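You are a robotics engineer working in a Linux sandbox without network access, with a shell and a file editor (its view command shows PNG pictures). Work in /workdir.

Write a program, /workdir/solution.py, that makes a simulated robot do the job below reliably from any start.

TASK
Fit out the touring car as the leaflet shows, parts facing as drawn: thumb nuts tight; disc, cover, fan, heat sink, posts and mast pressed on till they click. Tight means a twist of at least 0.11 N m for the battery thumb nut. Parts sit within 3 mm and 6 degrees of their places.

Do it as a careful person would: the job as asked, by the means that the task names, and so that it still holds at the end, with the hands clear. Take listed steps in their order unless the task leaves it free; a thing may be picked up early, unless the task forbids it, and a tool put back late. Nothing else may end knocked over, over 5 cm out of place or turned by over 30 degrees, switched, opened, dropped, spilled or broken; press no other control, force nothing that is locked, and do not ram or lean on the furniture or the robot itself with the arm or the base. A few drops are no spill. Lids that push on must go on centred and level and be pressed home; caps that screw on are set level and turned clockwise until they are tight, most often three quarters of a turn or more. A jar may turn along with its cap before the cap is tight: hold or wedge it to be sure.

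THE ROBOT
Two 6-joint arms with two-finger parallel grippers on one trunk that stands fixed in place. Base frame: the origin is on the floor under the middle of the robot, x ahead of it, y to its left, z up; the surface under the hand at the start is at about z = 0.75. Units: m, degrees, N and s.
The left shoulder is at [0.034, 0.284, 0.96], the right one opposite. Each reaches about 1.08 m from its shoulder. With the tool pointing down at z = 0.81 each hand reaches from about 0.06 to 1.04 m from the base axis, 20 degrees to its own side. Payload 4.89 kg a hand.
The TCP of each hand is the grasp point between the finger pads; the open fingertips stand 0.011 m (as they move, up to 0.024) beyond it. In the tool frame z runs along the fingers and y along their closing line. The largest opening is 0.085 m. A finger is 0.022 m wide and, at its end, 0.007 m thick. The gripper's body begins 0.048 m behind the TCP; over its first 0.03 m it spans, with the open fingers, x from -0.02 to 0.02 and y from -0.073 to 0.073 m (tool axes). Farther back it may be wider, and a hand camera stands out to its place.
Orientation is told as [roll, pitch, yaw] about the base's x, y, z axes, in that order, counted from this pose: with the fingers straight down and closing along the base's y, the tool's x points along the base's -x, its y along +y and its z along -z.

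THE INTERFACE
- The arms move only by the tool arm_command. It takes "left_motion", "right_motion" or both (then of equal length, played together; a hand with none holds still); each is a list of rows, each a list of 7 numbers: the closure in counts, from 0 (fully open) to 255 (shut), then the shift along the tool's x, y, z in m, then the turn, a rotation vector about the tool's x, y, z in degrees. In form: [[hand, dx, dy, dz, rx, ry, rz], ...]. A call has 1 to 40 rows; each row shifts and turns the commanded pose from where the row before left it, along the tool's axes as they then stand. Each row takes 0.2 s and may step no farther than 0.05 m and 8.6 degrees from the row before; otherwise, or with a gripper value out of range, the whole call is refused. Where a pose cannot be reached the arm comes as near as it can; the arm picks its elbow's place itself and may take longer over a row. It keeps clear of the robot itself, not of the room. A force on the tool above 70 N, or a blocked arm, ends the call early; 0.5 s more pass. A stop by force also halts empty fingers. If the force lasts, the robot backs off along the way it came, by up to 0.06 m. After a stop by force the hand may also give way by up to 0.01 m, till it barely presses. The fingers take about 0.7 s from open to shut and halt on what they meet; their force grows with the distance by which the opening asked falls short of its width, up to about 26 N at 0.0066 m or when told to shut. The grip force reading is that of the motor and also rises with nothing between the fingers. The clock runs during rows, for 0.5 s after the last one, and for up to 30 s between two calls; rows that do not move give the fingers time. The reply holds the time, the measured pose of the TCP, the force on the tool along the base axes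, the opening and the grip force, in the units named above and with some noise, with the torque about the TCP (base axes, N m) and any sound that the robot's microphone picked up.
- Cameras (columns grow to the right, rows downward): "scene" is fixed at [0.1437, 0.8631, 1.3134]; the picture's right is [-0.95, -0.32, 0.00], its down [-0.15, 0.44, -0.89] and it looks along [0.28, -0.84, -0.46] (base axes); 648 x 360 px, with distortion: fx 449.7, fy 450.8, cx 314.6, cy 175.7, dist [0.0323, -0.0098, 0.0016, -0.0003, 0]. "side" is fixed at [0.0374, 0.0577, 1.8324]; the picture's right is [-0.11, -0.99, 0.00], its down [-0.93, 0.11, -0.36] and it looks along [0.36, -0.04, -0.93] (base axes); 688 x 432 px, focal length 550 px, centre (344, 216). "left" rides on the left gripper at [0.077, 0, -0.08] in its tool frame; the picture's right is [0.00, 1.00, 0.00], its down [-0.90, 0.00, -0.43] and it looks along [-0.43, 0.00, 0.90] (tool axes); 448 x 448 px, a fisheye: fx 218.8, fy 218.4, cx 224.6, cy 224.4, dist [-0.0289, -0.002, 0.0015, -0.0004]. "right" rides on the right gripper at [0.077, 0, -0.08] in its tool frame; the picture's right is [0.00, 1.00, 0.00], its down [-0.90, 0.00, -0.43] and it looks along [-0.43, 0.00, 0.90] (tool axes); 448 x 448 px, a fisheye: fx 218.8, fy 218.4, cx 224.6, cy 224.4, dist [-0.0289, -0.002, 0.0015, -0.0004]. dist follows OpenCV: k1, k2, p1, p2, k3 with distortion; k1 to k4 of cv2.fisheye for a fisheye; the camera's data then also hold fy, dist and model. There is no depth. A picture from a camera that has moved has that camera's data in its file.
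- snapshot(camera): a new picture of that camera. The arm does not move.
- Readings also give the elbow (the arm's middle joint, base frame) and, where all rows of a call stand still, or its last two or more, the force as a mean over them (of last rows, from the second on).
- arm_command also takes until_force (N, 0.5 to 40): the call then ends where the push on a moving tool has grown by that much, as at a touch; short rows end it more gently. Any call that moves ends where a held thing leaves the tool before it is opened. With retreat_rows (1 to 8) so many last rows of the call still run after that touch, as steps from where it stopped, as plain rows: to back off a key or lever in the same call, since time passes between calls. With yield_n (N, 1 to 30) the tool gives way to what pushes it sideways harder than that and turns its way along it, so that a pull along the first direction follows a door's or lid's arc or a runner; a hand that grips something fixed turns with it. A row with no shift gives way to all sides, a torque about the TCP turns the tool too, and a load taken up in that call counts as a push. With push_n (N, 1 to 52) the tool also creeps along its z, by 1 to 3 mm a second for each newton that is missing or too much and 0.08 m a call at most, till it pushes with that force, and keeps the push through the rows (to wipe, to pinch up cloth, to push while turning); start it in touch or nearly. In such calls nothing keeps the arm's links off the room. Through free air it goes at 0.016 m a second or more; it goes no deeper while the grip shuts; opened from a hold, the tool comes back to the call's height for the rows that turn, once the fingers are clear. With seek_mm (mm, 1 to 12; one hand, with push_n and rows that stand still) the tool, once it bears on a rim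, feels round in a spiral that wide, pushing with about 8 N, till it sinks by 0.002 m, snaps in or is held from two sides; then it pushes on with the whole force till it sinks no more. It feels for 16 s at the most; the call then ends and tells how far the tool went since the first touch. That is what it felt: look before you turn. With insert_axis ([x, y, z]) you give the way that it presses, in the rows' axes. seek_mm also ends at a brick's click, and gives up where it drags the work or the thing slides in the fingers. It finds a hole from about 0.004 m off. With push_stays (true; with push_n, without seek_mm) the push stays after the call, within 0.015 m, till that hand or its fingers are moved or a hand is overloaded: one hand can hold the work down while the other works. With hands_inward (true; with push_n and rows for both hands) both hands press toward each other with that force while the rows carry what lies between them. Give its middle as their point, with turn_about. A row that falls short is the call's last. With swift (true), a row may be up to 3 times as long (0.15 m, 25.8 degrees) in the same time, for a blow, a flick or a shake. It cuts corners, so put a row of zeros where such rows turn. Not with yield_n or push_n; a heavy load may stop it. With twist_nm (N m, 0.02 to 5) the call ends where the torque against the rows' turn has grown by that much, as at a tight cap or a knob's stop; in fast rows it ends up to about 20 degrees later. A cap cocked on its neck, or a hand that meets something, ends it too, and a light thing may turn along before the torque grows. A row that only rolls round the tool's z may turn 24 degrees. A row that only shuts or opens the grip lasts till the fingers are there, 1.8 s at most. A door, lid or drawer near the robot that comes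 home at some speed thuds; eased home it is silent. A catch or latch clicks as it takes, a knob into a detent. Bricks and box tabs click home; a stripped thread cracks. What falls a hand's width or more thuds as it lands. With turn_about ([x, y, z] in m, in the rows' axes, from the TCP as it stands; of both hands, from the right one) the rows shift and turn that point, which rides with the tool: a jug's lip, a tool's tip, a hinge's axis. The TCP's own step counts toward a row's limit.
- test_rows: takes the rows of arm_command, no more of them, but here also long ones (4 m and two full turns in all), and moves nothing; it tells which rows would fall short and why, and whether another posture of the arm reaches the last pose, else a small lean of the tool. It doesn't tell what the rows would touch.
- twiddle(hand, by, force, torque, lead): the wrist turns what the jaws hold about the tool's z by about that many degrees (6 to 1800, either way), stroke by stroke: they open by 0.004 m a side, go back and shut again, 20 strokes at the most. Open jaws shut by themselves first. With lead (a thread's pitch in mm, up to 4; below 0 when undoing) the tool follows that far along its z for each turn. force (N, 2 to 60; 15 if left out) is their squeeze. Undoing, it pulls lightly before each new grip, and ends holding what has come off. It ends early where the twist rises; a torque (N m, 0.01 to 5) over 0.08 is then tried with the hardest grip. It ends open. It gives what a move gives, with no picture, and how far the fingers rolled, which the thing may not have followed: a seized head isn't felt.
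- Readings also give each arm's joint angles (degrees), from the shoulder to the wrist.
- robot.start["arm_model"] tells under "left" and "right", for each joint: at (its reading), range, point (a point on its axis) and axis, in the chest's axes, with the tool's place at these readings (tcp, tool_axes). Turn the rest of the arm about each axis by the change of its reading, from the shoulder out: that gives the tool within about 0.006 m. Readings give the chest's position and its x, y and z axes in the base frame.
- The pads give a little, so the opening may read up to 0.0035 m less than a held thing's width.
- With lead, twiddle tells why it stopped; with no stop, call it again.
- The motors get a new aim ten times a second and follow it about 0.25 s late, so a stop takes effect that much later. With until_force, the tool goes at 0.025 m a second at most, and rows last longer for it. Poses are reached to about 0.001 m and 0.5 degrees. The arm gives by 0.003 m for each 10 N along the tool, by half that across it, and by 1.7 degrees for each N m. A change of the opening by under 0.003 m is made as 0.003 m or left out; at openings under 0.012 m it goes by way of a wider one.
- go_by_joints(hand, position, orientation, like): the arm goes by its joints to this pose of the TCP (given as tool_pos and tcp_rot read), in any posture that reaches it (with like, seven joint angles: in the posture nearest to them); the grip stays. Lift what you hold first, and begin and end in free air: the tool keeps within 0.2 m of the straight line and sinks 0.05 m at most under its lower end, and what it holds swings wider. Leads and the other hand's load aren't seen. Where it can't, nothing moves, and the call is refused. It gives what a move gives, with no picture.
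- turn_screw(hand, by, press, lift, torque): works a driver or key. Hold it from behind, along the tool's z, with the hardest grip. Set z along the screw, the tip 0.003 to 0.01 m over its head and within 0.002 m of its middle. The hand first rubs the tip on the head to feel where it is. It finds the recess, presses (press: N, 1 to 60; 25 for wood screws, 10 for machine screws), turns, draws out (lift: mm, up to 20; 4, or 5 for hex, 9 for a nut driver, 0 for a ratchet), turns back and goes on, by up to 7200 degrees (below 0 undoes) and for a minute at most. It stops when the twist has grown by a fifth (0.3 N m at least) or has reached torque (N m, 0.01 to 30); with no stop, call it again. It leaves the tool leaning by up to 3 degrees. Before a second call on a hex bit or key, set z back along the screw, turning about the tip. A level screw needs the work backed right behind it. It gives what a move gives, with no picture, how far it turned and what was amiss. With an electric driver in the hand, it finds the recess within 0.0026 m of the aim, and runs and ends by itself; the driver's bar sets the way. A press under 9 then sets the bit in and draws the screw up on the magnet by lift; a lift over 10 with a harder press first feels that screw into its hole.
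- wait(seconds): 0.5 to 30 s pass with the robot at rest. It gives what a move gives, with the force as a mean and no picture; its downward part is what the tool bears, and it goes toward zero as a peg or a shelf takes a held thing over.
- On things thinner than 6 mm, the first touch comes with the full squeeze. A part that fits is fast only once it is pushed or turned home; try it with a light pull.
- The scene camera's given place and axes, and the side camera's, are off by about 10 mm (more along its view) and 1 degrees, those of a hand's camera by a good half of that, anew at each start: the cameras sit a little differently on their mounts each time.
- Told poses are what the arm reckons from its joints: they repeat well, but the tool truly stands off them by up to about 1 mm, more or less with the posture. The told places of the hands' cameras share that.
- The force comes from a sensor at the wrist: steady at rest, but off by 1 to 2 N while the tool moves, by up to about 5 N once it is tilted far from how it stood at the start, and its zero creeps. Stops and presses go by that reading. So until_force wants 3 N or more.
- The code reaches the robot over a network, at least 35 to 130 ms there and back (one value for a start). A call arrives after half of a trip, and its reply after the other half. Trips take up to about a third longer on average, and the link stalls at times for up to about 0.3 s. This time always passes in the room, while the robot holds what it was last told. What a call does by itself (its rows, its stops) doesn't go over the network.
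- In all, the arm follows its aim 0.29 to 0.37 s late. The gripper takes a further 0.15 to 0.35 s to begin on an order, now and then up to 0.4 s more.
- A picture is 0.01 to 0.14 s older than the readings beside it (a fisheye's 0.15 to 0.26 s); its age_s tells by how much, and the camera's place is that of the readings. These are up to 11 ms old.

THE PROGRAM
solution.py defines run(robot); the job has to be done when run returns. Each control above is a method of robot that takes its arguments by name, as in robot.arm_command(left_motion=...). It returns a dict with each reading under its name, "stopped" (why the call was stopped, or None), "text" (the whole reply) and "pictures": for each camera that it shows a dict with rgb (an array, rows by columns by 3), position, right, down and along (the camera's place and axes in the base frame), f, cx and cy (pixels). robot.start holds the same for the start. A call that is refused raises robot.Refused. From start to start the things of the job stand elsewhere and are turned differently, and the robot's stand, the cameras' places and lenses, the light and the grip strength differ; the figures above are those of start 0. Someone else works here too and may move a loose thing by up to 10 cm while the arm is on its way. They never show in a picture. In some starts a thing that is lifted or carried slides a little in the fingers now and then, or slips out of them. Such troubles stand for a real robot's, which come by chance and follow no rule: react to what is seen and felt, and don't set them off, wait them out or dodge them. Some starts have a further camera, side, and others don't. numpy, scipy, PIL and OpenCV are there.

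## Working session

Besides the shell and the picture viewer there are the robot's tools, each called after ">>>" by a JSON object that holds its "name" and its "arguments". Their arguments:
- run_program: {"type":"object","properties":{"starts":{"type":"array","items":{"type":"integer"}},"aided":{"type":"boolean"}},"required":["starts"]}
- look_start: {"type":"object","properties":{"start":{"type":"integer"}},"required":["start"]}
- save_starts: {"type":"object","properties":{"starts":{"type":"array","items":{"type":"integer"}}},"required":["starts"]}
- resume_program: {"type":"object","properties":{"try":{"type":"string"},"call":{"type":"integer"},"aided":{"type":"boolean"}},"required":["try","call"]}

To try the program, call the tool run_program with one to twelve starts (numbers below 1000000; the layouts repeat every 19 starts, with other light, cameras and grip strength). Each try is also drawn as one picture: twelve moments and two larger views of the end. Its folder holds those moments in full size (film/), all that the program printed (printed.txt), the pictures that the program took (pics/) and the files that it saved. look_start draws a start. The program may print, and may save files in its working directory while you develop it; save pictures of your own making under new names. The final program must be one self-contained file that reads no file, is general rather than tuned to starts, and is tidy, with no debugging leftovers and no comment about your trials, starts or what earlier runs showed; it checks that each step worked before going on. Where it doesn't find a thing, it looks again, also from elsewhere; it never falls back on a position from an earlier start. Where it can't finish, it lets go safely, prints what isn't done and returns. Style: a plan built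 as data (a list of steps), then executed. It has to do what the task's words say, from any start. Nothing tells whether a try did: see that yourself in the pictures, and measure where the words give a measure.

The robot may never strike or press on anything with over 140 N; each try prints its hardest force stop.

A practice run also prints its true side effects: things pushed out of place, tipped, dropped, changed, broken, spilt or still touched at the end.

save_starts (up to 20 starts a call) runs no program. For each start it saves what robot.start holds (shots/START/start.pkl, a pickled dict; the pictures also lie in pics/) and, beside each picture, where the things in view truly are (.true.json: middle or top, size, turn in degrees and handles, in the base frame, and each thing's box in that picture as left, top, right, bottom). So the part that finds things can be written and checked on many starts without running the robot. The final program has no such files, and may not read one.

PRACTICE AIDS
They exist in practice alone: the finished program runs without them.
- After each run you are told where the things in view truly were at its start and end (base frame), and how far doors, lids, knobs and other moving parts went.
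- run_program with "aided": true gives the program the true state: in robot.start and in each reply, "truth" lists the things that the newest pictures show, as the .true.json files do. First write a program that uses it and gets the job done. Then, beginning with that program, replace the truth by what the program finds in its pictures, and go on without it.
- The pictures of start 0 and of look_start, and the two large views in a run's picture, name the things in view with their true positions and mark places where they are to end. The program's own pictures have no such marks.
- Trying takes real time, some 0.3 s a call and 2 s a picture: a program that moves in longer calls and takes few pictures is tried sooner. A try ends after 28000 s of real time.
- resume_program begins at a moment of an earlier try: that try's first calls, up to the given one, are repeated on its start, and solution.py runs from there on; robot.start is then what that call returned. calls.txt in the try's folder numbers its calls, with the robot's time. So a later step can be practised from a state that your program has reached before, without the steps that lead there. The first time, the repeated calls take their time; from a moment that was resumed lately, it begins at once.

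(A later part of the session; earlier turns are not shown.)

```bash
cd /workdir && cat src/30_vision.py src/35_colour.py src/40_arm.py
```

```text
# ---------------------------------------------------------------------------------------------
# Pictures and edge fitting
# ---------------------------------------------------------------------------------------------

CAMERA_MOUNT = pose_of([[0, -0.9026, -0.4305], [1, 0, 0], [0, -0.4305, 0.9026]], (76.9, 0, -78.8))
FIELD_OF_VIEW = 0.985


def hidden(eye, points, screens):
    """Which points lie behind one of the screens, given as solids with their poses."""
    rays, depths = unit(points - eye), length(points - eye)
    behind = np.zeros(len(points), bool)
    for solid, pose in screens:
        behind |= solid.cast(moved(inverse(pose), eye), rays @ pose[:3, :3])[0] < depths - 1
    return behind


class View:
    """A picture from a hand's fisheye camera, with the pose and opening of that hand."""

    def __init__(self, picture, arm):
        axes = np.stack([picture["right"], picture["down"], picture["along"]], 1)
        rotation = Rotation.from_matrix(axes @ CAMERA_MOUNT[:3, :3].T).as_matrix()
        self.arm, self.told = arm, pose_of(rotation, 1000 * arm.read("tool_pos"))
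        self.opening = round(arm.opening, 1)
        self.rgb = np.ascontiguousarray(picture["rgb"])
        self.focal = np.array([picture["f"], picture["fy"]])
        self.centre = np.array([picture["cx"], picture["cy"]])
        self.bend = np.asarray(picture["dist"], float)

    @property
    def tool(self):
        return self.arm.base @ self.told

    @property
    def camera(self):
        return self.tool @ self.arm.mount

    @property
    def hand(self):
        return hand_solid(self.opening), self.tool

    @property
    def eye(self):
        return self.camera[:3, 3]

    def stretch(self, angle):
        square, k = angle * angle, self.bend.tolist()
        return 1 + square * (k[0] + square * (k[1] + square * (k[2] + square * k[3])))

    def project(self, points):
        x, y, z = np.moveaxis(moved(inverse(self.camera).astype(np.result_type(points, np.float32)), points), -1, 0)
        radius = np.sqrt(x * x + y * y) + 1e-6
        angle = np.minimum(np.arctan2(radius, z), 1.5)
        scale, (fx, fy), (cx, cy) = angle * self.stretch(angle) / radius, self.focal.tolist(), self.centre.tolist()
        return np.stack([cx + fx * x * scale, cy + fy * y * scale], -1)

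    def rays(self, pixels):
        flat = (pixels - self.centre) / self.focal
        angle = radius = length(flat) + 1e-9
        for _ in range(4):
            angle = radius / self.stretch(angle)
        return np.c_[flat * (np.sin(angle) / radius)[:, None], np.cos(angle)] @ self.camera[:3, :3].T

    def slopes(self, points):
        """How far each point's pixel moves for a millimetre along x, y and z: (..., 3, 2)."""
        points = points[..., None, :]
        return (self.project(points + 0.1 * np.eye(3)) - self.project(points - 0.1 * np.eye(3))) / 0.2

    def covers(self, pixels, margin=0.0):
        return length((pixels - self.centre) / self.focal) < FIELD_OF_VIEW - margin

    def sample(self, pixels, image=None):
        flat = pixels.astype(np.float32).reshape(len(pixels), -1, 2)
        image = self.rgb.astype(np.float32) if image is None else image
        values = cv2.remap(image, flat, None, cv2.INTER_LINEAR, borderMode=cv2.BORDER_REPLICATE)
        return values.reshape(pixels.shape[:-1] + image.shape[2:])


class Contour:
    """The edges of a solid that a view should show, and the picture's contrast across them."""

    STEP = 0.5

    def __init__(self, view, solid, pose, screens=(), reach=5.0):
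        eye, rows = moved(inverse(pose), view.eye), solid.edges
        sight = unit(rows[:, :3] - eye)
        first, second = (sight * rows[:, 6:9]).sum(1) < 0, (sight * rows[:, 9:]).sum(1) < 0
        sharp = (rows[:, 6:9] * rows[:, 9:]).sum(1) < 0.8
        drawn = (first != second) | (sharp & first)
        drawn &= view.covers(view.project(moved(pose, rows[:, :3])), 0.03)
        rows, sight = rows[drawn], sight[drawn]

        depth = length(rows[:, :3] - eye)
        across = np.cross(sight, rows[:, 3:6])
        probes = [solid.cast(eye, unit(sight + sign * 0.002 * unit(across))) for sign in (1, -1)]
        (left, left_prism, left_normal), (right, right_prism, right_normal) = probes
        paints = [np.where(np.isfinite(left), solid.paints[left_prism], ""),
                  np.where(np.isfinite(right), solid.paints[right_prism], "")]
        plain = paints[0] == paints[1]
        flush = plain & ((left_normal * right_normal).sum(1) > 0.8)
        keep = (np.abs(np.minimum(left, right) - depth) < 1 + 0.012 * depth) & ~flush
        keep &= length(across) > 0.3
        keep[keep] = ~hidden(view.eye, moved(pose, rows[keep, :3]), screens)

        self.view, self.local, self.plain = view, rows[keep, :3], plain[keep]
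        self.paints = paints[0][keep], paints[1][keep]
        self.points = moved(pose, self.local)
        self.pixels, slopes = view.project(self.points), view.slopes(self.points)
        along = np.einsum("nk,nkj->nj", rows[keep, 3:6] @ pose[:3, :3].T, slopes)
        self.share = np.minimum(length(along) * solid.step / 3, 1) * np.where(self.plain, 0.4, 1)
        self.along = unit(along)
        self.normal = self.along[:, ::-1] * (1, -1)
        self.pull = np.einsum("nkj,nj->nk", slopes, self.normal)
        self.find_steps(reach)

    def find_steps(self, reach):
        """Look along each edge's normal for steps in colour: their offsets and strengths."""
        offsets = np.arange(-reach - 2 * self.STEP, reach + 2.1 * self.STEP, self.STEP)
        if not len(self.pixels):
            self.offsets = self.strengths = np.zeros((0, len(offsets) - 4))
            return
        lines = self.pixels[:, None] + offsets[:, None] * self.normal[:, None]
        colours = self.view.sample(lines[:, None] + np.array([-1.2, 0, 1.2])[:, None, None]
                                   * self.along[:, None, None]).mean(1)
        contrast = length(colours[:, 2:] - colours[:, :-2])
        before, peak, after = contrast[:, :-2], contrast[:, 1:-1], contrast[:, 2:]
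        bend = np.minimum(before + after - 2 * peak, -1e-6)
        self.offsets = offsets[2:-2] + self.STEP * np.clip((before - after) / (2 * bend), -0.5, 0.5)
        relative = peak / (6 + 0.06 * colours[:, 2:-2].mean(2))
        self.strengths = np.where((peak >= before) & (peak > after), relative ** 2 / (1 + relative ** 2), 0)
        self.strengths *= np.sqrt(peak / (peak.max(1, keepdims=True) + 1e-6))

    def match(self, travel, spread_px):
        """The offset of the likeliest step from each edge once that has travelled, and its weight."""
        misses = self.offsets - travel[:, None]
        weights = self.strengths * np.exp(-0.5 * np.square(misses / spread_px))
        rows, best = np.arange(len(misses)), weights.argmax(1)
        return misses[rows, best], weights[rows, best] * self.share

    def support(self):
        """How much of the contour lies on steps in the picture, and how much there is of it."""
        return self.match(np.zeros(len(self.pixels)), 0.8)[1].sum(), self.share.sum()


def solve_steps(contours, jacobians, stiffness, pull, spreads):
    """The change of some unknowns that lays contours on the steps, against a linear prior."""
    change = np.zeros(len(stiffness))
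    for spread_px in spreads:
        matrix, vector = stiffness.copy(), pull - stiffness @ change
        for contour, jacobian in zip(contours, jacobians):
            misses, weights = contour.match(jacobian @ change, spread_px)
            weighted = jacobian.T * weights / (0.4 + 0.3 * spread_px) ** 2
            matrix += weighted @ jacobian
            vector += weighted @ misses
        change = change + np.linalg.solve(matrix + 1e-3 * np.eye(len(change)), vector)
    return change, matrix


def twist_jacobian(contour, frame):
    """Pixels across each edge for a shift (mm) along and a turn (degrees) about a frame's axes."""
    pull, arms = contour.pull @ frame[:3, :3], moved(inverse(frame), contour.points)
    return np.c_[pull, np.radians(np.cross(arms, pull))]


def twisted(pose, twist):
    return pose @ shift(*twist[:3]) @ turn(twist[3:])


def twist_between(a, b):
    relative = inverse(a) @ b
    return np.r_[relative[:3, 3], rotation_vector(relative)]


def refine(solid, pose, views, screens, spreads=(3.0, 1.5, 0.8), doubt=(10,) * 3 + (30,) * 3, axes=None):
    """Fit a pose to the edges in the views; doubt bounds its change along the axes of a frame."""
    axes = placed(pose if axes is None else axes, pose[:3, 3])
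    stiffness, frame, held = np.diag(1 / np.square(doubt)), axes, inverse(axes) @ pose
    for spread_px in spreads:
        contours = [Contour(view, solid, frame @ held, screens(view), 2 * spread_px + 1) for view in views]
        change, _ = solve_steps(contours, [twist_jacobian(c, frame) for c in contours], stiffness,
                                stiffness @ twist_between(frame, axes), spread_px * np.array([1, 0.8, 0.7, 0.7]))
        frame = twisted(frame, change)
    return frame @ held


# ---------------------------------------------------------------------------------------------
# Colours: how much likelier a pixel is to show a paint than whatever lies behind it
# ---------------------------------------------------------------------------------------------

# Each paint's red, green and blue as multiples of the board's in the same camera, how deeply it
# falls into shade, and its gloss.
PAINTS = {
    "amber": (1.18, 0.59, 0.22, 0.43, 0.17), "black": (0.30, 0.29, 0.28, 0.29, 0.16),
    "blue": (0.42, 0.74, 1.30, 0.23, 0.11), "brass": (1.63, 1.18, 0.35, 0.45, 0.18),
    "coral": (1.38, 0.39, 0.31, 0.33, 0.17), "cream": (1.23, 1.11, 0.93, 0.31, 0.32),
    "foam": (0.70, 0.67, 0.69, 0.27, 0.06), "green": (0.38, 0.88, 0.48, 0.22, 0.19),
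    "ivory": (1.23, 1.09, 0.97, 0.27, 0.48), "orange": (1.59, 0.82, 0.31, 0.17, 0.19),
    "purple": (0.60, 0.24, 0.73, 0.42, 0.07), "red": (1.50, 0.27, 0.23, 0.29, 0.09),
    "ruby": (1.29, 0.15, 0.08, 0.54, 0.21), "shade": (0.39, 0.33, 0.30, 0.63, 0.32),
    "steel": (0.96, 0.94, 0.84, 0.28, 0.38), "teal": (0.35, 1.03, 1.04, 0.26, 0.19),
    "white": (1.56, 1.42, 1.32, 0.21, 0.25), "yellow": (1.47, 1.15, 0.17, 0.42, 0.17),
}
GAMMA = 2.2
DAYLIGHT = np.array((1.08, 1.0, 0.95))
RANDOM = np.random.default_rng(0)


def colour_codes(colours):
    levels = np.clip(colours, 0, 255).astype(np.uint16) >> 3
    return levels[..., 0] << 10 | levels[..., 1] << 5 | levels[..., 2]


def density(colours):
    """How often each colour code turns up among some colours, smoothed."""
    counts = np.bincount(colour_codes(colours), minlength=1 << 15).astype(np.float32)
    return gaussian_filter(counts.reshape(32, 32, 32), 0.6, mode="nearest").ravel() / max(len(colours), 1)


class Backdrop:
    """What a view would show of the bench and some things: a coarse map of depth and of surface."""

    CELL = 4
    SURFACES = OTHER, WOOD, MAT, BOARD, CAR, FIXTURE, LEAFLET = range(7)

    def __init__(self, view, things):
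        rows, columns = (np.arange((self.CELL - 1) / 2, size, self.CELL) for size in view.rgb.shape[:2])
        pixels = np.stack(np.meshgrid(columns, rows), -1).reshape(-1, 2)
        rays = view.rays(pixels)
        on_board, on_table = (view.eye + rays * ((z - view.eye[2]) / np.minimum(rays[:, 2:], -1e-3))
                              for z in (0, TABLE_TOP))
        surfaces = np.select([within(on_board, BOARD), within(on_table, MAT), within(on_table, TABLE)],
                             [self.BOARD, self.MAT, self.WOOD], self.OTHER)
        depths = np.where(view.covers(pixels, 0.02), np.inf, 0)
        own = {CAR: self.CAR, FIXTURES: self.FIXTURE, LEAFLET: self.LEAFLET}
        for solid, pose in things + [view.hand]:
            eye, local = moved(inverse(pose), view.eye), rays @ pose[:3, :3]
            distance = solid.cast(eye, local)[0]
            surfaces[distance < depths] = own.get(solid, self.OTHER)
            depths = np.where(np.isfinite(distance) & (solid is BIN), 0, np.minimum(depths, distance))
        self.surfaces = surfaces.reshape(len(rows), -1).astype(np.uint8)
        self.depths = depths.reshape(len(rows), -1).astype(np.float32)

    def full_size(self, cells):
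        return np.repeat(np.repeat(cells, self.CELL, 0), self.CELL, 1)


class Palette:
    """How the paints and the bench's surfaces look in one camera, learnt from its own views."""

    def __init__(self, views, things):
        backdrops = [Backdrop(view, things) for view in views]
        colours = np.array([view.rgb[2::Backdrop.CELL, 2::Backdrop.CELL] for view in views])
        surfaces = np.array([np.where(backdrop.depths > 0, backdrop.surfaces, -1) for backdrop in backdrops])
        self.board = np.median(colours[surfaces == Backdrop.BOARD], 0)
        self.surfaces = []
        for surface in Backdrop.SURFACES:
            seen = colours[surfaces == surface]
            shaded = seen * RANDOM.uniform(0.5, 1.1, (len(seen), 1))
            self.surfaces.append(0.8 * density(seen) + 0.2 * density(shaded) + 1e-5)
        self.paints = np.array([self.painted(*paint) for paint in PAINTS.values()])

    def painted(self, red, green, blue, shading, gloss, count=20000):
        light = 1.25 * np.exp(-RANDOM.gamma(2, shading, (count, 1)))
        shine = DAYLIGHT * RANDOM.gamma(2, gloss, (count, 1))
        tinted = light * (np.power((red, green, blue), GAMMA) + shine ** GAMMA) ** (1 / GAMMA) * RANDOM.lognormal(0, 0.03, (count, 3))
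        return density(self.board * tinted + RANDOM.normal(0, 4, (count, 3)))


def ridge_maps(rgb, count=8):
    """For edges that run in each of some directions, how near each pixel is to one: from 0 to 255."""
    image = cv2.GaussianBlur(rgb.astype(np.float32), (0, 0), 0.9)
    across, down = cv2.Sobel(image, -1, 1, 0, ksize=1), cv2.Sobel(image, -1, 0, 1, ksize=1)
    xx, xy, yy = (cv2.transform(a * b, np.ones((1, 3))) for a, b in ((across, across), (across, down), (down, down)))
    contrast = np.sqrt(xx + yy)
    sharp = np.maximum(contrast - 0.7 * cv2.blur(contrast, (7, 7)), 0) / (3 + 0.03 * image.mean(2))
    strength, heading = sharp ** 2 / (1 + sharp ** 2), np.arctan2(2 * xy, xx - yy) / 2
    maps = [strength * np.square(np.square(np.square(np.sin(heading - angle)))) for angle in
            np.float32(np.arange(count) * np.pi / count)]
    return np.uint8([np.minimum(cv2.GaussianBlur(m, (0, 0), 1.2) * 380, 255) for m in maps])


class Evidence:
    """One view, weighed pixel by pixel against the bench as it would look without the part sought."""

    def __init__(self, view, things):
        self.view, self.palette, self.codes = view, view.arm.palette, colour_codes(view.rgb)
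        backdrop, nearby = Backdrop(view, things), np.ones((3, 3), np.uint8)
        self.depths = backdrop.full_size(cv2.erode(backdrop.depths, nearby))
        self.usual = np.max([backdrop.full_size(cv2.dilate(np.uint8(backdrop.surfaces == surface), nearby))
                             * table[self.codes] for surface, table in enumerate(self.palette.surfaces)], 0)
        self.ridges = ridge_maps(view.rgb)

    def set_aside(self, solid, pose):
        """Leave out the pixels that a known part accounts for."""
        pixels = self.view.project(moved(pose, solid.cloud)).round().astype(np.int32)
        mask = cv2.fillConvexPoly(np.zeros(self.depths.shape, np.uint8), cv2.convexHull(pixels), 1)
        self.depths[cv2.dilate(mask, np.ones((3, 3), np.uint8)) > 0] = 0

    def lookup(self, points):
        """The points' pixels and their indices, whether the points can be seen, and their distances."""
        (height, width), pixels = self.codes.shape, self.view.project(points) + 0.5
        index = np.int32(pixels[..., 1].clip(0, height - 1)) * width + np.int32(pixels[..., 0].clip(0, width - 1))
        eye = self.view.eye.astype(points.dtype)
        rays = points - eye
        distances, low = length(rays), points[..., 2] < -1
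        seen = distances < self.depths.take(index) + 3
        seen[low] &= ~within(eye - rays[low] * (eye[2] / rays[low][:, 2:]), BOARD)
        return pixels, index, seen, distances

    def weigh(self, points, paints):
        """The log odds that points have these paints, whether they can be seen, and their distances."""
        _, index, seen, distances = self.lookup(points)
        odds = self.palette.paints[paints, self.codes.take(index)] / self.usual.take(index)
        return np.log(np.minimum(0.12 + odds, 20)), seen, distances

    def trace(self, points, runs):
        """How well short runs of edge show in the view, and their lengths there."""
        pixels, index, seen, _ = self.lookup(points)
        runs = self.view.project(points + runs) + 0.5 - pixels
        count = len(self.ridges)
        headings = np.int32(np.arctan2(runs[:, 1], runs[:, 0]) * (count / np.pi) + count + 0.5) % count
        return self.ridges.take(headings * self.codes.size + index) / 255, length(runs) * seen
# ---------------------------------------------------------------------------------------------
# The arms
# ---------------------------------------------------------------------------------------------

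HAND_DOWN = turn(Y, 180)
TRUNK = Solid([box("dark", (-200, 150), 1100, (0, 960))])
ROW_SHIFT, ROW_TURN, ROW_COUNT = 45.0, 8.2, 40


class Trouble(Exception):
    """Something did not go as planned."""


def signed_angle(a, b, axis):
    return np.degrees(np.arctan2(np.cross(a, b) @ axis, a @ b - (a @ axis) * (b @ axis)))


def wrapped(angle, middle=0.0):
    return (angle - middle + 180) % 360 - 180 + middle


class Linkage:
    """The six joints of an arm in the base frame, kept in the posture that they start in."""

    def __init__(self, model, chest):
        used = [i for i, (low, high) in enumerate(model["range"]) if high > low]
        self.angles, self.ranges = np.array(model["at"])[used], np.array(model["range"])[used]
        self.axes = unit(np.array(model["axis"])[used] @ chest[:3, :3].T)
        self.points = moved(chest, 1000 * np.array(model["point"])[used])
        self.tool = chest @ pose_of(np.transpose(model["tool_axes"]), 1000 * np.array(model["tcp"]))
        self.wrist = self.points[4] + self.axes[4] * ((self.points[5] - self.points[4]) @ self.axes[4])

    def joint(self, index, change):
        return shift(*self.points[index]) @ turn(self.axes[index], change) @ shift(*-self.points[index])

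    def solve(self, tool, slack):
        """The joint angles for a tool pose and the places of elbow and wrist, or None."""
        axes, points, motion = self.axes, self.points, tool @ inverse(self.tool)
        up, across, wrist = axes[0], axes[1], moved(motion, self.wrist)
        reach = (wrist - points[0]) * (1, 1, 0)
        aside = (self.wrist - points[0]) @ across / length(reach)
        if abs(aside) > 0.8:
            return None
        ahead = np.cross(across, Z)
        first = signed_angle(ahead, reach, up) - up[2] * np.degrees(np.arcsin(aside))
        swung = inverse(self.joint(0, first)) @ motion
        last_axis = swung[:3, :3] @ axes[5]
        fifth_axis = unit(np.cross(across, last_axis)) * np.sign(np.cross(across, axes[5]) @ axes[4])
        pitch = signed_angle(axes[4], fifth_axis, across)
        fourth_point = moved(swung, self.wrist) + turn(across, pitch)[:3, :3] @ (points[3] - self.wrist)
        upper, lower, span = (v - (v @ across) * across for v in
                              (points[2] - points[1], points[3] - points[2], fourth_point - points[1]))
        cosine = (span @ span - upper @ upper - lower @ lower) / (2 * length(upper) * length(lower))
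        if abs(cosine) > 0.99 - slack / 500:
            return None
        third = np.degrees(np.arccos(cosine)) - signed_angle(upper, lower, across)
        second = signed_angle(upper + turn(across, third)[:3, :3] @ lower, span, across)
        levelled = inverse(turn(across, pitch)) @ swung
        fifth = signed_angle(axes[5], levelled[:3, :3] @ axes[5], axes[4])
        sixth = signed_angle(axes[4], (inverse(turn(axes[4], fifth)) @ levelled)[:3, :3] @ axes[4], axes[5])
        changes = np.array([first, second, third, second + third - pitch, fifth, sixth])
        angles = wrapped(self.angles + changes, self.ranges.mean(1))
        if (angles < self.ranges[:, 0] + slack).any() or (angles > self.ranges[:, 1] - slack).any():
            return None
        elbow = moved(self.joint(1, second), points[2])
        return angles, np.vstack([moved(self.joint(0, first), np.array([elbow, fourth_point])), wrist])


class Arm:
    """One arm with its hand and camera. Its poses are in the bench's frame, as it sees that."""

    def __init__(self, robot, side):
        self.robot, self.side, self.reading = robot, side, robot.start
        chest = pose_of(np.transpose(robot.start["chest axes"]), 1000 * np.array(robot.start["chest position"]))
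        self.linkage = Linkage(robot.start["arm_model"][side], chest)
        self.base, self.mount = SAME, CAMERA_MOUNT
        self.counts = counts_for(self.opening)

    def read(self, name):
        return np.array(self.reading[f"{self.side}_{name}"], float)

    @property
    def tool(self):
        rotation = Rotation.from_euler("xyz", self.read("tcp_rot"), degrees=True).as_matrix()
        return self.base @ pose_of(rotation, 1000 * self.read("tool_pos")) @ HAND_DOWN

    @property
    def opening(self):
        return 1000 * float(self.read("width"))

    def posture(self, tool, slack=6):
        """The joint angles for a tool pose and the places of elbow and wrist, or None."""
        solution = self.linkage.solve(inverse(self.base) @ tool, slack)
        return solution and (solution[0], moved(self.base, solution[1]))

    def rows(self, way, stride=ROW_SHIFT):
        rows, here = [], self.tool
        for there in way:
            twist = twist_between(here, there)
            count = int(np.ceil(max(length(twist[:3]) / stride, length(twist[3:]) / ROW_TURN, 1e-9)))
            for done in np.arange(count) / count:
                step = twist[:3] @ turn(twist[3:], done)[:3, :3] / count / 1000
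                rows.append([self.counts, *step.tolist(), *(twist[3:] / count).tolist()])
            here = there
        return rows

    def still(self, count):
        return [[self.counts] + [0.0] * 6] * count

    def send(self, rows, **options):
        """Play rows, and tell why they were stopped, if they were."""
        for start in range(0, len(rows), ROW_COUNT):
            self.reading = self.robot.arm_command(**{f"{self.side}_motion": rows[start:start + ROW_COUNT]}, **options)
            DEBUG(self, options)
            if self.reading["stopped"]:
                break
        return self.reading["stopped"]

    def follow(self, way, stride=ROW_SHIFT):
        """Go through free air along the poses of a way."""
        stopped = self.send(self.rows(way, stride) + self.still(1))
        if stopped:
            raise Trouble(f"the {self.side} arm was {stopped}")

    def settle(self, goal):
        """Go to a nearby pose, closely."""
        for _ in range(3):
            self.follow([goal], 10)
            if length((self.tool - goal)[:3, 3]) < 0.15 and angle_between(self.tool, goal) < 0.12:
                break

    def feel(self, goal, force=4, stride=4):
        """Go to a pose, but stop at a touch; tell how much of the way is left."""
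        self.send(self.rows([goal], stride) + self.still(1), until_force=force)
        return length((self.tool - goal)[:3, 3])

    def push(self, force, **options):
        """Press straight down."""
        return self.send(self.still(4), push_n=force, insert_axis=(-self.tool[2, :3]).tolist(), **options)

    def set_opening(self, opening):
        self.counts = counts_for(opening)
        self.send(self.still(3))

    def picture(self):
        picture = self.robot.snapshot(camera=self.side)["pictures"][self.side]
        return View(picture, self)
```

```bash
cd /workdir && cat src/45_search.py src/50_planning.py
```

```text
# ---------------------------------------------------------------------------------------------
# Finding parts
# ---------------------------------------------------------------------------------------------

SIGHT_LINES = Rotation.random(150, random_state=0).apply(Z)
FACES_UP = [SAME, turn(X, 180), turn(X, 90), turn(X, -90), turn(Y, 90), turn(Y, -90)]
# The share of its edges that a find needs, a view's say against a mark, and the seeds for each part.
SEARCH_ROUNDS = (0.57, 2, 1), (0.55, 2, 2), (0.5, 1, 2), (0.44, 0.4, 3), (0.42, 0.2, 4), (0.36, 1, 4)


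class Skin:
    """Points on a kind's faces and edges, and the directions from which each is in sight."""

    def __init__(self, kind, count):
        solid = kind.solid
        self.step = step = round(np.sqrt(solid.skin(solid.step)[0][:, 6].sum() / count), 1)
        rows, paints = solid.skin(step)
        self.points, self.normals, self.areas = np.float32(rows[:, :3]), np.float32(rows[:, 3:6]), rows[:, 6]
        self.paints = np.array([list(PAINTS).index(paint) for paint in paints])
        self.open = self.in_sight(solid, self.points) | (SIGHT_LINES @ self.normals.T < 0.05)

        rows = np.float32([[*(a + share * (b - a)), *((b - a) / len(shares)), *first, *second]
                           for prism in solid.prisms for a, b, first, second in prism.edges() if length(b - a) > 0.6
                           for shares in [spread(length(b - a) / (1.3 * step))] for share in shares])
        rows = rows[solid.outermost(rows[:, :3], -0.3)]
        self.rims, self.runs, self.faces = rows[:, :3], rows[:, 3:6], (rows[:, 6:9], rows[:, 9:])
        self.sharp = (self.faces[0] * self.faces[1]).sum(1) < 0.8
        self.rims_open = self.in_sight(solid, self.rims + 0.7 * unit(sum(self.faces)))

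    @staticmethod
    def in_sight(solid, points):
        return np.array([~hidden(500 * line, points, [(solid, SAME)]) for line in SIGHT_LINES])

    def likeness(self, poses, evidence):
        """For each pose, the summed log odds of the pixels that the part would cover, and their number."""
        rotations, places = np.float32(poses[:, :3, :3]), np.float32(poses[:, None, :3, 3])
        points = self.points @ rotations.transpose(0, 2, 1) + places
        total = count = 0
        for witness in evidence:
            odds, seen, distances = witness.weigh(points, self.paints)
            eyes = ((np.float32(witness.view.eye) - places) @ rotations)[:, 0]
            facing = np.maximum(eyes @ self.normals.T - (self.points * self.normals).sum(1), 0)
            pixels = facing * (seen & self.open[(eyes @ SIGHT_LINES.T).argmax(1)]) / distances ** 3
            weights = self.areas * witness.view.focal.prod()
            total, count = total + (pixels * odds) @ weights, count + pixels @ weights
        return total, count

    def score(self, poses, evidence, doubt):
        """How well each pose agrees with the colours and edges in the views; doubt is what an edge costs."""
        rotations, places = np.float32(poses[:, :3, :3]), np.float32(poses[:, None, :3, 3])
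        points, runs = (rows @ rotations.transpose(0, 2, 1) for rows in (self.rims, self.runs))
        points += places
        total = self.likeness(poses, evidence)[0] / 25
        for witness in evidence:
            eyes = ((np.float32(witness.view.eye) - places) @ rotations)[:, 0]
            first, second = (eyes @ normals.T > (self.rims * normals).sum(1) for normals in self.faces)
            drawn = ((first != second) | (self.sharp & first)) & self.rims_open[(eyes @ SIGHT_LINES.T).argmax(1)]
            shown, lengths = witness.trace(points[drawn], runs[drawn])
            total += np.bincount(np.nonzero(drawn)[0], (shown - doubt) * lengths, len(poses))
        return total


skin_of = lru_cache(maxsize=None)(Skin)


def gaps_below(kind, poses):
    """How far a part stands above the board or the table in each pose."""
    skin = skin_of(kind, 250)
    points = np.vstack([skin.points, kind.solid.corners]) @ poses[:, :3, :3].transpose(0, 2, 1) + poses[:, None, :3, 3]
    return (points[..., 2] - ground(points)).min(1)


def alike(kind, a, b):
    """The angle between two poses of a part, leaving out the turns that make no difference."""
    return min(angle_between(a @ like, b) for like in kind.turns)


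@lru_cache(maxsize=None)
def resting_turns(kind):
    """The distinct ways in which a part can lie with one of its axes upright."""
    turns = []
    for heading, face_up in product(range(0, 360, 20), FACES_UP):
        pose = turn(Z, heading) @ face_up
        steady = kind is MAST or np.ptp(moved(pose, kind.solid.corners)[:, 2]) < 62
        if steady and all(alike(kind, pose, other) > 12 for other in turns):
            turns.append(pose)
    return np.array(turns)


def climb(kind, poses, evidence, steps, doubt, tries=10):
    """Improve each pose by random steps that shrink; tell the poses, the best first."""
    skin, count = skin_of(kind, 250), len(poses)
    levers = np.array([length(np.cross(skin.points, axis)).max() for axis in (X, Y, Z)])
    for step in steps:
        trials = np.repeat(poses, tries, 0)
        twists = RANDOM.normal(0, step, (len(trials), 6)) * (RANDOM.random((len(trials), 6)) < 0.5)
        twists[::tries] = 0
        trials[:, :3, 3] += (trials[:, :3, :3] @ twists[:, :3, None])[..., 0]
        trials[:, :3, :3] = trials[:, :3, :3] @ Rotation.from_rotvec(twists[:, 3:] / levers).as_matrix()
        gaps = gaps_below(kind, trials)
        trials[:, 2, 3] -= np.where(np.arange(len(trials)) % tries > tries / 3, gaps, np.minimum(gaps, 0))
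        scores = skin.score(trials, evidence, doubt).reshape(count, tries)
        poses = trials[np.arange(count) * tries + scores.argmax(1)]
    return poses[np.argsort(-scores.max(1))]


def witnesses(evidence, place, count):
    """The views that show a place best."""
    def merit(witness):
        *_, seen, distances = witness.lookup(place + 12 * np.array([0 * X, X, -X, Y, -Y]))
        return seen.mean() / distances[0] ** 2

    return [witness for witness in sorted(evidence, key=merit, reverse=True)[:count] if merit(witness) > 0]


def likely_poses(kind, place, evidence, count):
    """Some poses near a place that fit the views, the best first."""
    turns, step = resting_turns(kind), 2.5 + 0.1 * kind.solid.radius
    poses = np.repeat(turns, 700 // len(turns), 0)
    poses[:, :3, 3] = place + RANDOM.normal(0, 2 + 0.2 * kind.solid.radius, (len(poses), 3))
    poses[:, 2, 3] -= gaps_below(kind, poses)
    scores = skin_of(kind, 250).score(poses, evidence, 0.1).reshape(len(turns), -1)
    poses = poses.reshape(len(turns), -1, 4, 4)[np.arange(len(turns)), scores.argmax(1)]
    poses = climb(kind, poses[np.argsort(-scores.max(1))[:4 * count]], evidence, np.geomspace(step, step / 2, 6), 0.1)
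    return climb(kind, poses[:count], evidence, np.geomspace(step * 0.7, 0.4, 22), 0.25)


def distinct(kind, poses):
    kept = []
    for pose in poses:
        if all(alike(kind, pose, other) > 12 or length((pose - other)[:3, 3]) > 3 for other in kept):
            kept.append(pose)
    return kept


@dataclass
class Fit:
    """A pose with what speaks for it: the log odds of its pixels and the edges found, and their counts."""
    pose: np.ndarray
    odds: float
    pixels: float
    found: float
    edges: float

    @property
    def score(self):
        return self.odds / 25 + 2.5 * self.found - 1.15 * self.edges

    @property
    def support(self):
        return self.found / (self.edges + 10) * (self.odds > 0)


def polish(kind, pose, evidence, things, spreads=(2.0, 1.2, 0.8), **bounds):
    """Lay a pose on the edges in the views, and judge it."""
    def screens(view):
        return things + [view.hand, (BOARD_TOP, SAME)]

    views = [witness.view for witness in evidence]
    pose = refine(kind.solid, pose, views, screens, spreads, **bounds)
    (odds,), (pixels,) = skin_of(kind, 1200).likeness(pose[None], evidence)
    found, edges = np.sum([Contour(view, kind.solid, pose, screens(view), 2).support() for view in views], 0)
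    return Fit(pose, odds, pixels, found, edges)


def locate(kind, place, evidence, things):
    """The best fit of a part near a place, after comparing it with the same shape turned over and about."""
    poses = distinct(kind, likely_poses(kind, place, evidence, 8))[:3]
    turned = distinct(kind, [poses[0] @ spin @ face_up for face_up in FACES_UP for spin in FOUR_WAYS])[1:]
    poses += list(climb(kind, np.array(turned), evidence, np.geomspace(2, 0.4, 8), 0.3)[:3])
    return max((polish(kind, pose, evidence, things) for pose in distinct(kind, poses)), key=lambda fit: fit.score)


def overlaps(kind, pose, things):
    """Whether a part in this pose would stand partly inside something else."""
    points = moved(pose, skin_of(kind, 250).points)
    return any((solid.clearance(moved(inverse(other), points)) < -2).mean() > 0.06 for solid, other in things)


def mark_maps(evidence, paints, dissent, step=3.0):
    """A plan of the table and how strongly the views show each paint there; dissent caps one view's say against."""
    plan = plan_grid(np.arange(*TABLE[0], step), np.arange(-380, TABLE[1][1] + 20, step), 0)
    indices, maps = np.array([list(PAINTS).index(paint) for paint in paints]), []
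    for height in (6, 18, 45):
        plan[..., 2] = ground(plan) + height
        votes, counts = np.zeros((len(paints), *plan.shape[:2]), np.float32), np.ones(plan.shape[:2], np.float32)
        for witness in evidence:
            near = length(plan - witness.view.eye) < 400
            odds, seen, _ = witness.weigh(np.float32(plan[near]), indices[:, None])
            votes[:, near] += seen * np.maximum(odds, -dissent)
            counts[near] += seen
        maps.append(np.maximum(votes / counts, 0))
    plan[..., 2] = ground(plan) + 10
    return plan, dict(zip(paints, np.max(maps, 0)))


def peaks(votes, size):
    """The cells of the strongest patches of about a size (in cells) on a map."""
    smooth = cv2.GaussianBlur(votes, (0, 0), size / 4)
    cells = np.argwhere((smooth == cv2.dilate(smooth, np.ones((2 * int(size / 2) + 1,) * 2))) & (smooth > 0.02))
    return sorted(map(tuple, cells), key=lambda cell: -smooth[cell])[:20]


def find_parts(scene, evidence):
    """Give the missing parts the poses that explain the most of the views, the plainest finds first."""
    queue, tried = [], []

    def consider(kind, place):
        tried.append((kind, place))
        near = witnesses(evidence, place, 5)
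        if near:
            pose = likely_poses(kind, place, near, 5)[0]
            queue.append((polish(kind, pose, near, scene.things(), (1.5, 0.8)), kind, near))

    for least, dissent, seeds in SEARCH_ROUNDS:
        missing = [part for part in scene.parts if part.pose is None]
        kinds = [part.kind for part in missing]
        if not kinds:
            break
        plan, maps = mark_maps(evidence, sorted({paint for kind in kinds for paint in kind.marks}), dissent)
        for kind in dict.fromkeys(kinds):
            for paint in kind.marks[:seeds]:
                places = [plan[cell] for cell in peaks(maps[paint], kind.solid.radius / 3)]
                places = [place for place in places if all(k is not kind or length(place - p) > 9 for k, p in tried)]
                for place in places[:kinds.count(kind) * seeds]:
                    consider(kind, place)
        doubtful = []
        while queue:
            entry = fit, kind, near = queue.pop(int(np.argmax([entry[0].score for entry in queue])))
            part = next((part for part in missing if part.kind is kind and part.pose is None), None)
            left = skin_of(kind, 1200).likeness(fit.pose[None], near)[1][0] / (fit.pixels + 1)
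            if part is None or left < 0.5 or overlaps(kind, fit.pose, scene.things()):
                continue
            if fit.support < least:
                doubtful.append(entry)
                continue
            part.pose = fit.pose
            part.info = fit
            for witness in evidence:
                witness.set_aside(kind.solid, fit.pose)
        queue += doubtful
# ---------------------------------------------------------------------------------------------
# Keeping clear: the scene as points, routes and viewpoints
# ---------------------------------------------------------------------------------------------

CLOUD_LEVELS = (0, 48, 1.5), (48, 115, 4.0), (115, 330, 10.0)
ARM_RADIUS = 68.0


@dataclass(eq=False)
class Part:
    """One part, where it was last seen, and the seat that it has been fitted to."""
    kind: Kind
    pose: np.ndarray = None
    seat: object = None

    @property
    def place(self):
        return self.pose[:3, 3]


@dataclass
class Scene:
    parts: list
    leaflet: np.ndarray = None

    def things(self, without=None):
        """Everything that stands on the bench, as solids with their poses."""
        fixed = [(CAR, SAME), (FIXTURES, SAME), (BIN, SAME), (LEAFLET, self.leaflet)]
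        loose = [(part.kind.solid, part.pose) for part in self.parts if part is not without]
        return [(solid, pose) for solid, pose in fixed + loose if pose is not None]

    def cloud(self, centre, without=None, levels=CLOUD_LEVELS):
        """Points on the bench and its things, the sparser the farther they are from a centre."""
        (x0, x1), (y0, y1) = BOARD
        points = [moved(pose, solid.cloud) for solid, pose in self.things(without)]
        points += [np.linspace((*a, 0), (*b, 0), 600) for a, b in
                   (((x0, y0), (x1, y0)), ((x0, y1), (x1, y1)), ((x0, y0), (x0, y1)), ((x1, y0), (x1, y1)))]
        points, chosen = np.vstack(points), []
        for near, far, step in levels:
            steps = np.arange(-far, far, step)
            floor = centre + np.stack(np.meshgrid(steps, steps, [0]), -1).reshape(-1, 3)
            floor[:, 2] = ground(floor)
            ring = np.vstack([points, floor])
            distance = length(ring - centre)
            ring = ring[(distance >= near) & (distance < far)]
            chosen.append(ring[np.unique(np.floor(ring / step) @ (1, 2e3, 4e6), return_index=True)[1]])
        return np.vstack(chosen).astype(np.float32)


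def headroom(tool, cloud, blocks, margin):
    """How far the hand can advance from a pose before it comes within a margin of a cloud."""
    x, y, z = moved(inverse(tool).astype(np.float32), cloud).T
    y, least = np.abs(y), np.inf
    near = (np.abs(x) < 115) & (y < 90)
    x, y, z = x[near], y[near], z[near]
    for x0, x1, y0, y1, front, extra in blocks.tolist():
        room = margin + extra
        inside = (x > x0 - room) & (x < x1 + room) & (y > y0 - room) & (y < y1 + room)
        least = min(least, z[inside].min(initial=np.inf) - front - min(margin, 1 + margin ** 2 / 12) - extra)
    return least


def lean_of(tool):
    """The tilt that takes a hand from pointing straight down to this pose, as a rotation vector."""
    axis = np.cross(-Z, tool[:3, 2])
    return unit(axis) * np.degrees(np.arctan2(length(axis), -tool[2, 2]))


def spin_of(tool):
    return signed_angle(-X, (turn(lean_of(tool), -1) @ tool)[:3, 0], Z)


def hand_pose(place, spin, lean=(0, 0, 0)):
    return placed(turn(lean) @ turn(Z, spin) @ HAND_DOWN, place)


def raised(pose, height):
    return shift(z=height) @ pose


def sweep(start, end, spin):
    """Poses from one to another, close together, the hand spinning by so many degrees."""
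    leans, first = np.array([lean_of(start), lean_of(end)]), spin_of(start)
    count = max(length(end[:3, 3] - start[:3, 3]) / 22, np.hypot(spin, length(leans[1] - leans[0])) / 8, 1)
    return [hand_pose(start[:3, 3] + share * (end - start)[:3, 3], first + share * spin,
                      leans[0] + share * (leans[1] - leans[0]))
            for share in np.linspace(0, 1, int(np.ceil(count)) + 1)[1:]]


class Planner:
    """Finds poses and ways for one arm that keep it off the scene, the wall and the other arm."""

    def __init__(self, scene, arm, other):
        self.scene, self.arm, self.other = scene, arm, other

    def joints(self, tool, beside=None):
        """The joint angles for a pose in which the arm's links are free, or None."""
        posture = self.arm.posture(tool)
        if posture is None:
            return None
        angles, (elbow, forearm, wrist) = posture
        links = np.vstack([np.linspace(elbow, forearm, 5), (forearm + wrist) / 2, wrist])
        gaps = [links[:, 0] - WALL_X, links[:, 2] - 40, BIN.clearance(links),
                TRUNK.clearance(moved(inverse(self.arm.base), links))]
        if self.scene.leaflet is not None:
            gaps.append(LEAFLET.clearance(moved(inverse(self.scene.leaflet), links)))
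        if beside is not None:
            gaps.append(length(np.vstack([links, tool[:3, 3]])[:, None] - beside) - ARM_RADIUS)
        return angles if min(gap.min() for gap in gaps) > ARM_RADIUS else None

    def other_links(self):
        tool = self.other.tool
        elbow, forearm, wrist = self.other.posture(tool, slack=-5)[1]
        return np.vstack([np.linspace(elbow, forearm, 5), np.linspace(wrist, tool[:3, 3], 4),
                          (tool @ self.other.mount)[:3, 3]])

    def route(self, goal, load=None):
        """The lowest free way to a pose. A load is a part with the hand's pose in its frame."""
        start, blocks = self.arm.tool, hand_blocks(self.arm.opening, self.arm.opening)
        if load:
            corners = moved(inverse(load[1]), load[0].kind.solid.corners)
            low, high = corners.min(0), corners.max(0)
            blocks = np.vstack([blocks, (low[0], high[0], 0, max(-low[1], high[1]), high[2], 0)])
        middle = (start[:3, 3] + goal[:3, 3]) / 2
        reach = length(goal[:3, 3] - middle) + 330
        cloud = self.scene.cloud(middle, load and load[0], [(0, reach, 7.0)])
        beside, first, last = self.other_links(), self.arm.posture(start, slack=-5)[0], self.joints(goal)
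        if last is None:
            raise Trouble("the pose is out of reach")
        expected = (last - first) @ (self.arm.linkage.axes[:, 2] * (1, 0, 0, 0, 0, 1))
        spin = wrapped(spin_of(goal) - spin_of(start), expected)

        def free(way):
            for pose in way:
                away = min(length(pose[:3, 3] - end[:3, 3]) for end in (start, goal))
                if away > 3 and (self.joints(pose, beside) is None
                                 or headroom(pose, cloud, blocks, min(10, away / 3)) < 0):
                    return False
            return True

        direct = sweep(start, goal, spin)
        if free(direct):
            return direct
        for rise, inward in sorted(product(range(0, 280, 20), (0, 70, 150)), key=sum):
            height = min(start[2, 3], goal[2, 3]) + rise
            up, over = (shift(0, inward * (end[1, 3] < 60), max(height - end[2, 3], 0)) @ end for end in (start, goal))
            legs = sweep(start, up, 0), sweep(up, over, spin), sweep(over, goal, 0)
            if all(map(free, legs[::-1])):
                return sum(legs, [])
        raise Trouble("there is no free way")

    def effort(self, tool, angles, since):
        """What it takes to get to a pose from some joint angles, in about seconds."""
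        return np.abs(angles - since).max() / 40 + length(tool[:3, 3] - self.arm.tool[:3, 3]) / 400

    def viewpoints(self, target, size, nearest, slants, part):
        """Hand poses that show a place of some size, or a part there, from no nearer than a distance."""
        cloud = self.scene.cloud(target, levels=[(0, 130, 5.0), (130, 430, 10.0)])
        screens = self.scene.things(part)
        blocks, beside = hand_blocks(WIDE_OPEN, WIDE_OPEN), self.other_links()
        sight, found = turn(Y, -18)[:3, 2], []
        spots = target + size * np.array([0 * X, X / 2, -X / 2, Y / 2, -Y / 2])
        for spin, slant in product(range(0, 360, 30), slants):
            facing = turn(Z, spin) @ HAND_DOWN @ turn(Y, 18 - slant)
            for distance in nearest + np.array([0, 18, 40, 70, 110]):
                tool = placed(facing, target - facing[:3, :3] @ (distance * sight + CAMERA_MOUNT[:3, 3]))
                angles = self.joints(tool, beside) if headroom(tool, cloud, blocks, 9) > 3 else None
                if angles is not None:
                    eye = (tool @ CAMERA_MOUNT)[:3, 3]
                    found.append(Viewpoint(tool, angles, eye, 1 - hidden(eye, spots, screens).mean()))
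                    break
        return found


@dataclass(eq=False)
class Viewpoint:
    tool: np.ndarray
    angles: np.ndarray
    eye: np.ndarray
    in_sight: float
```

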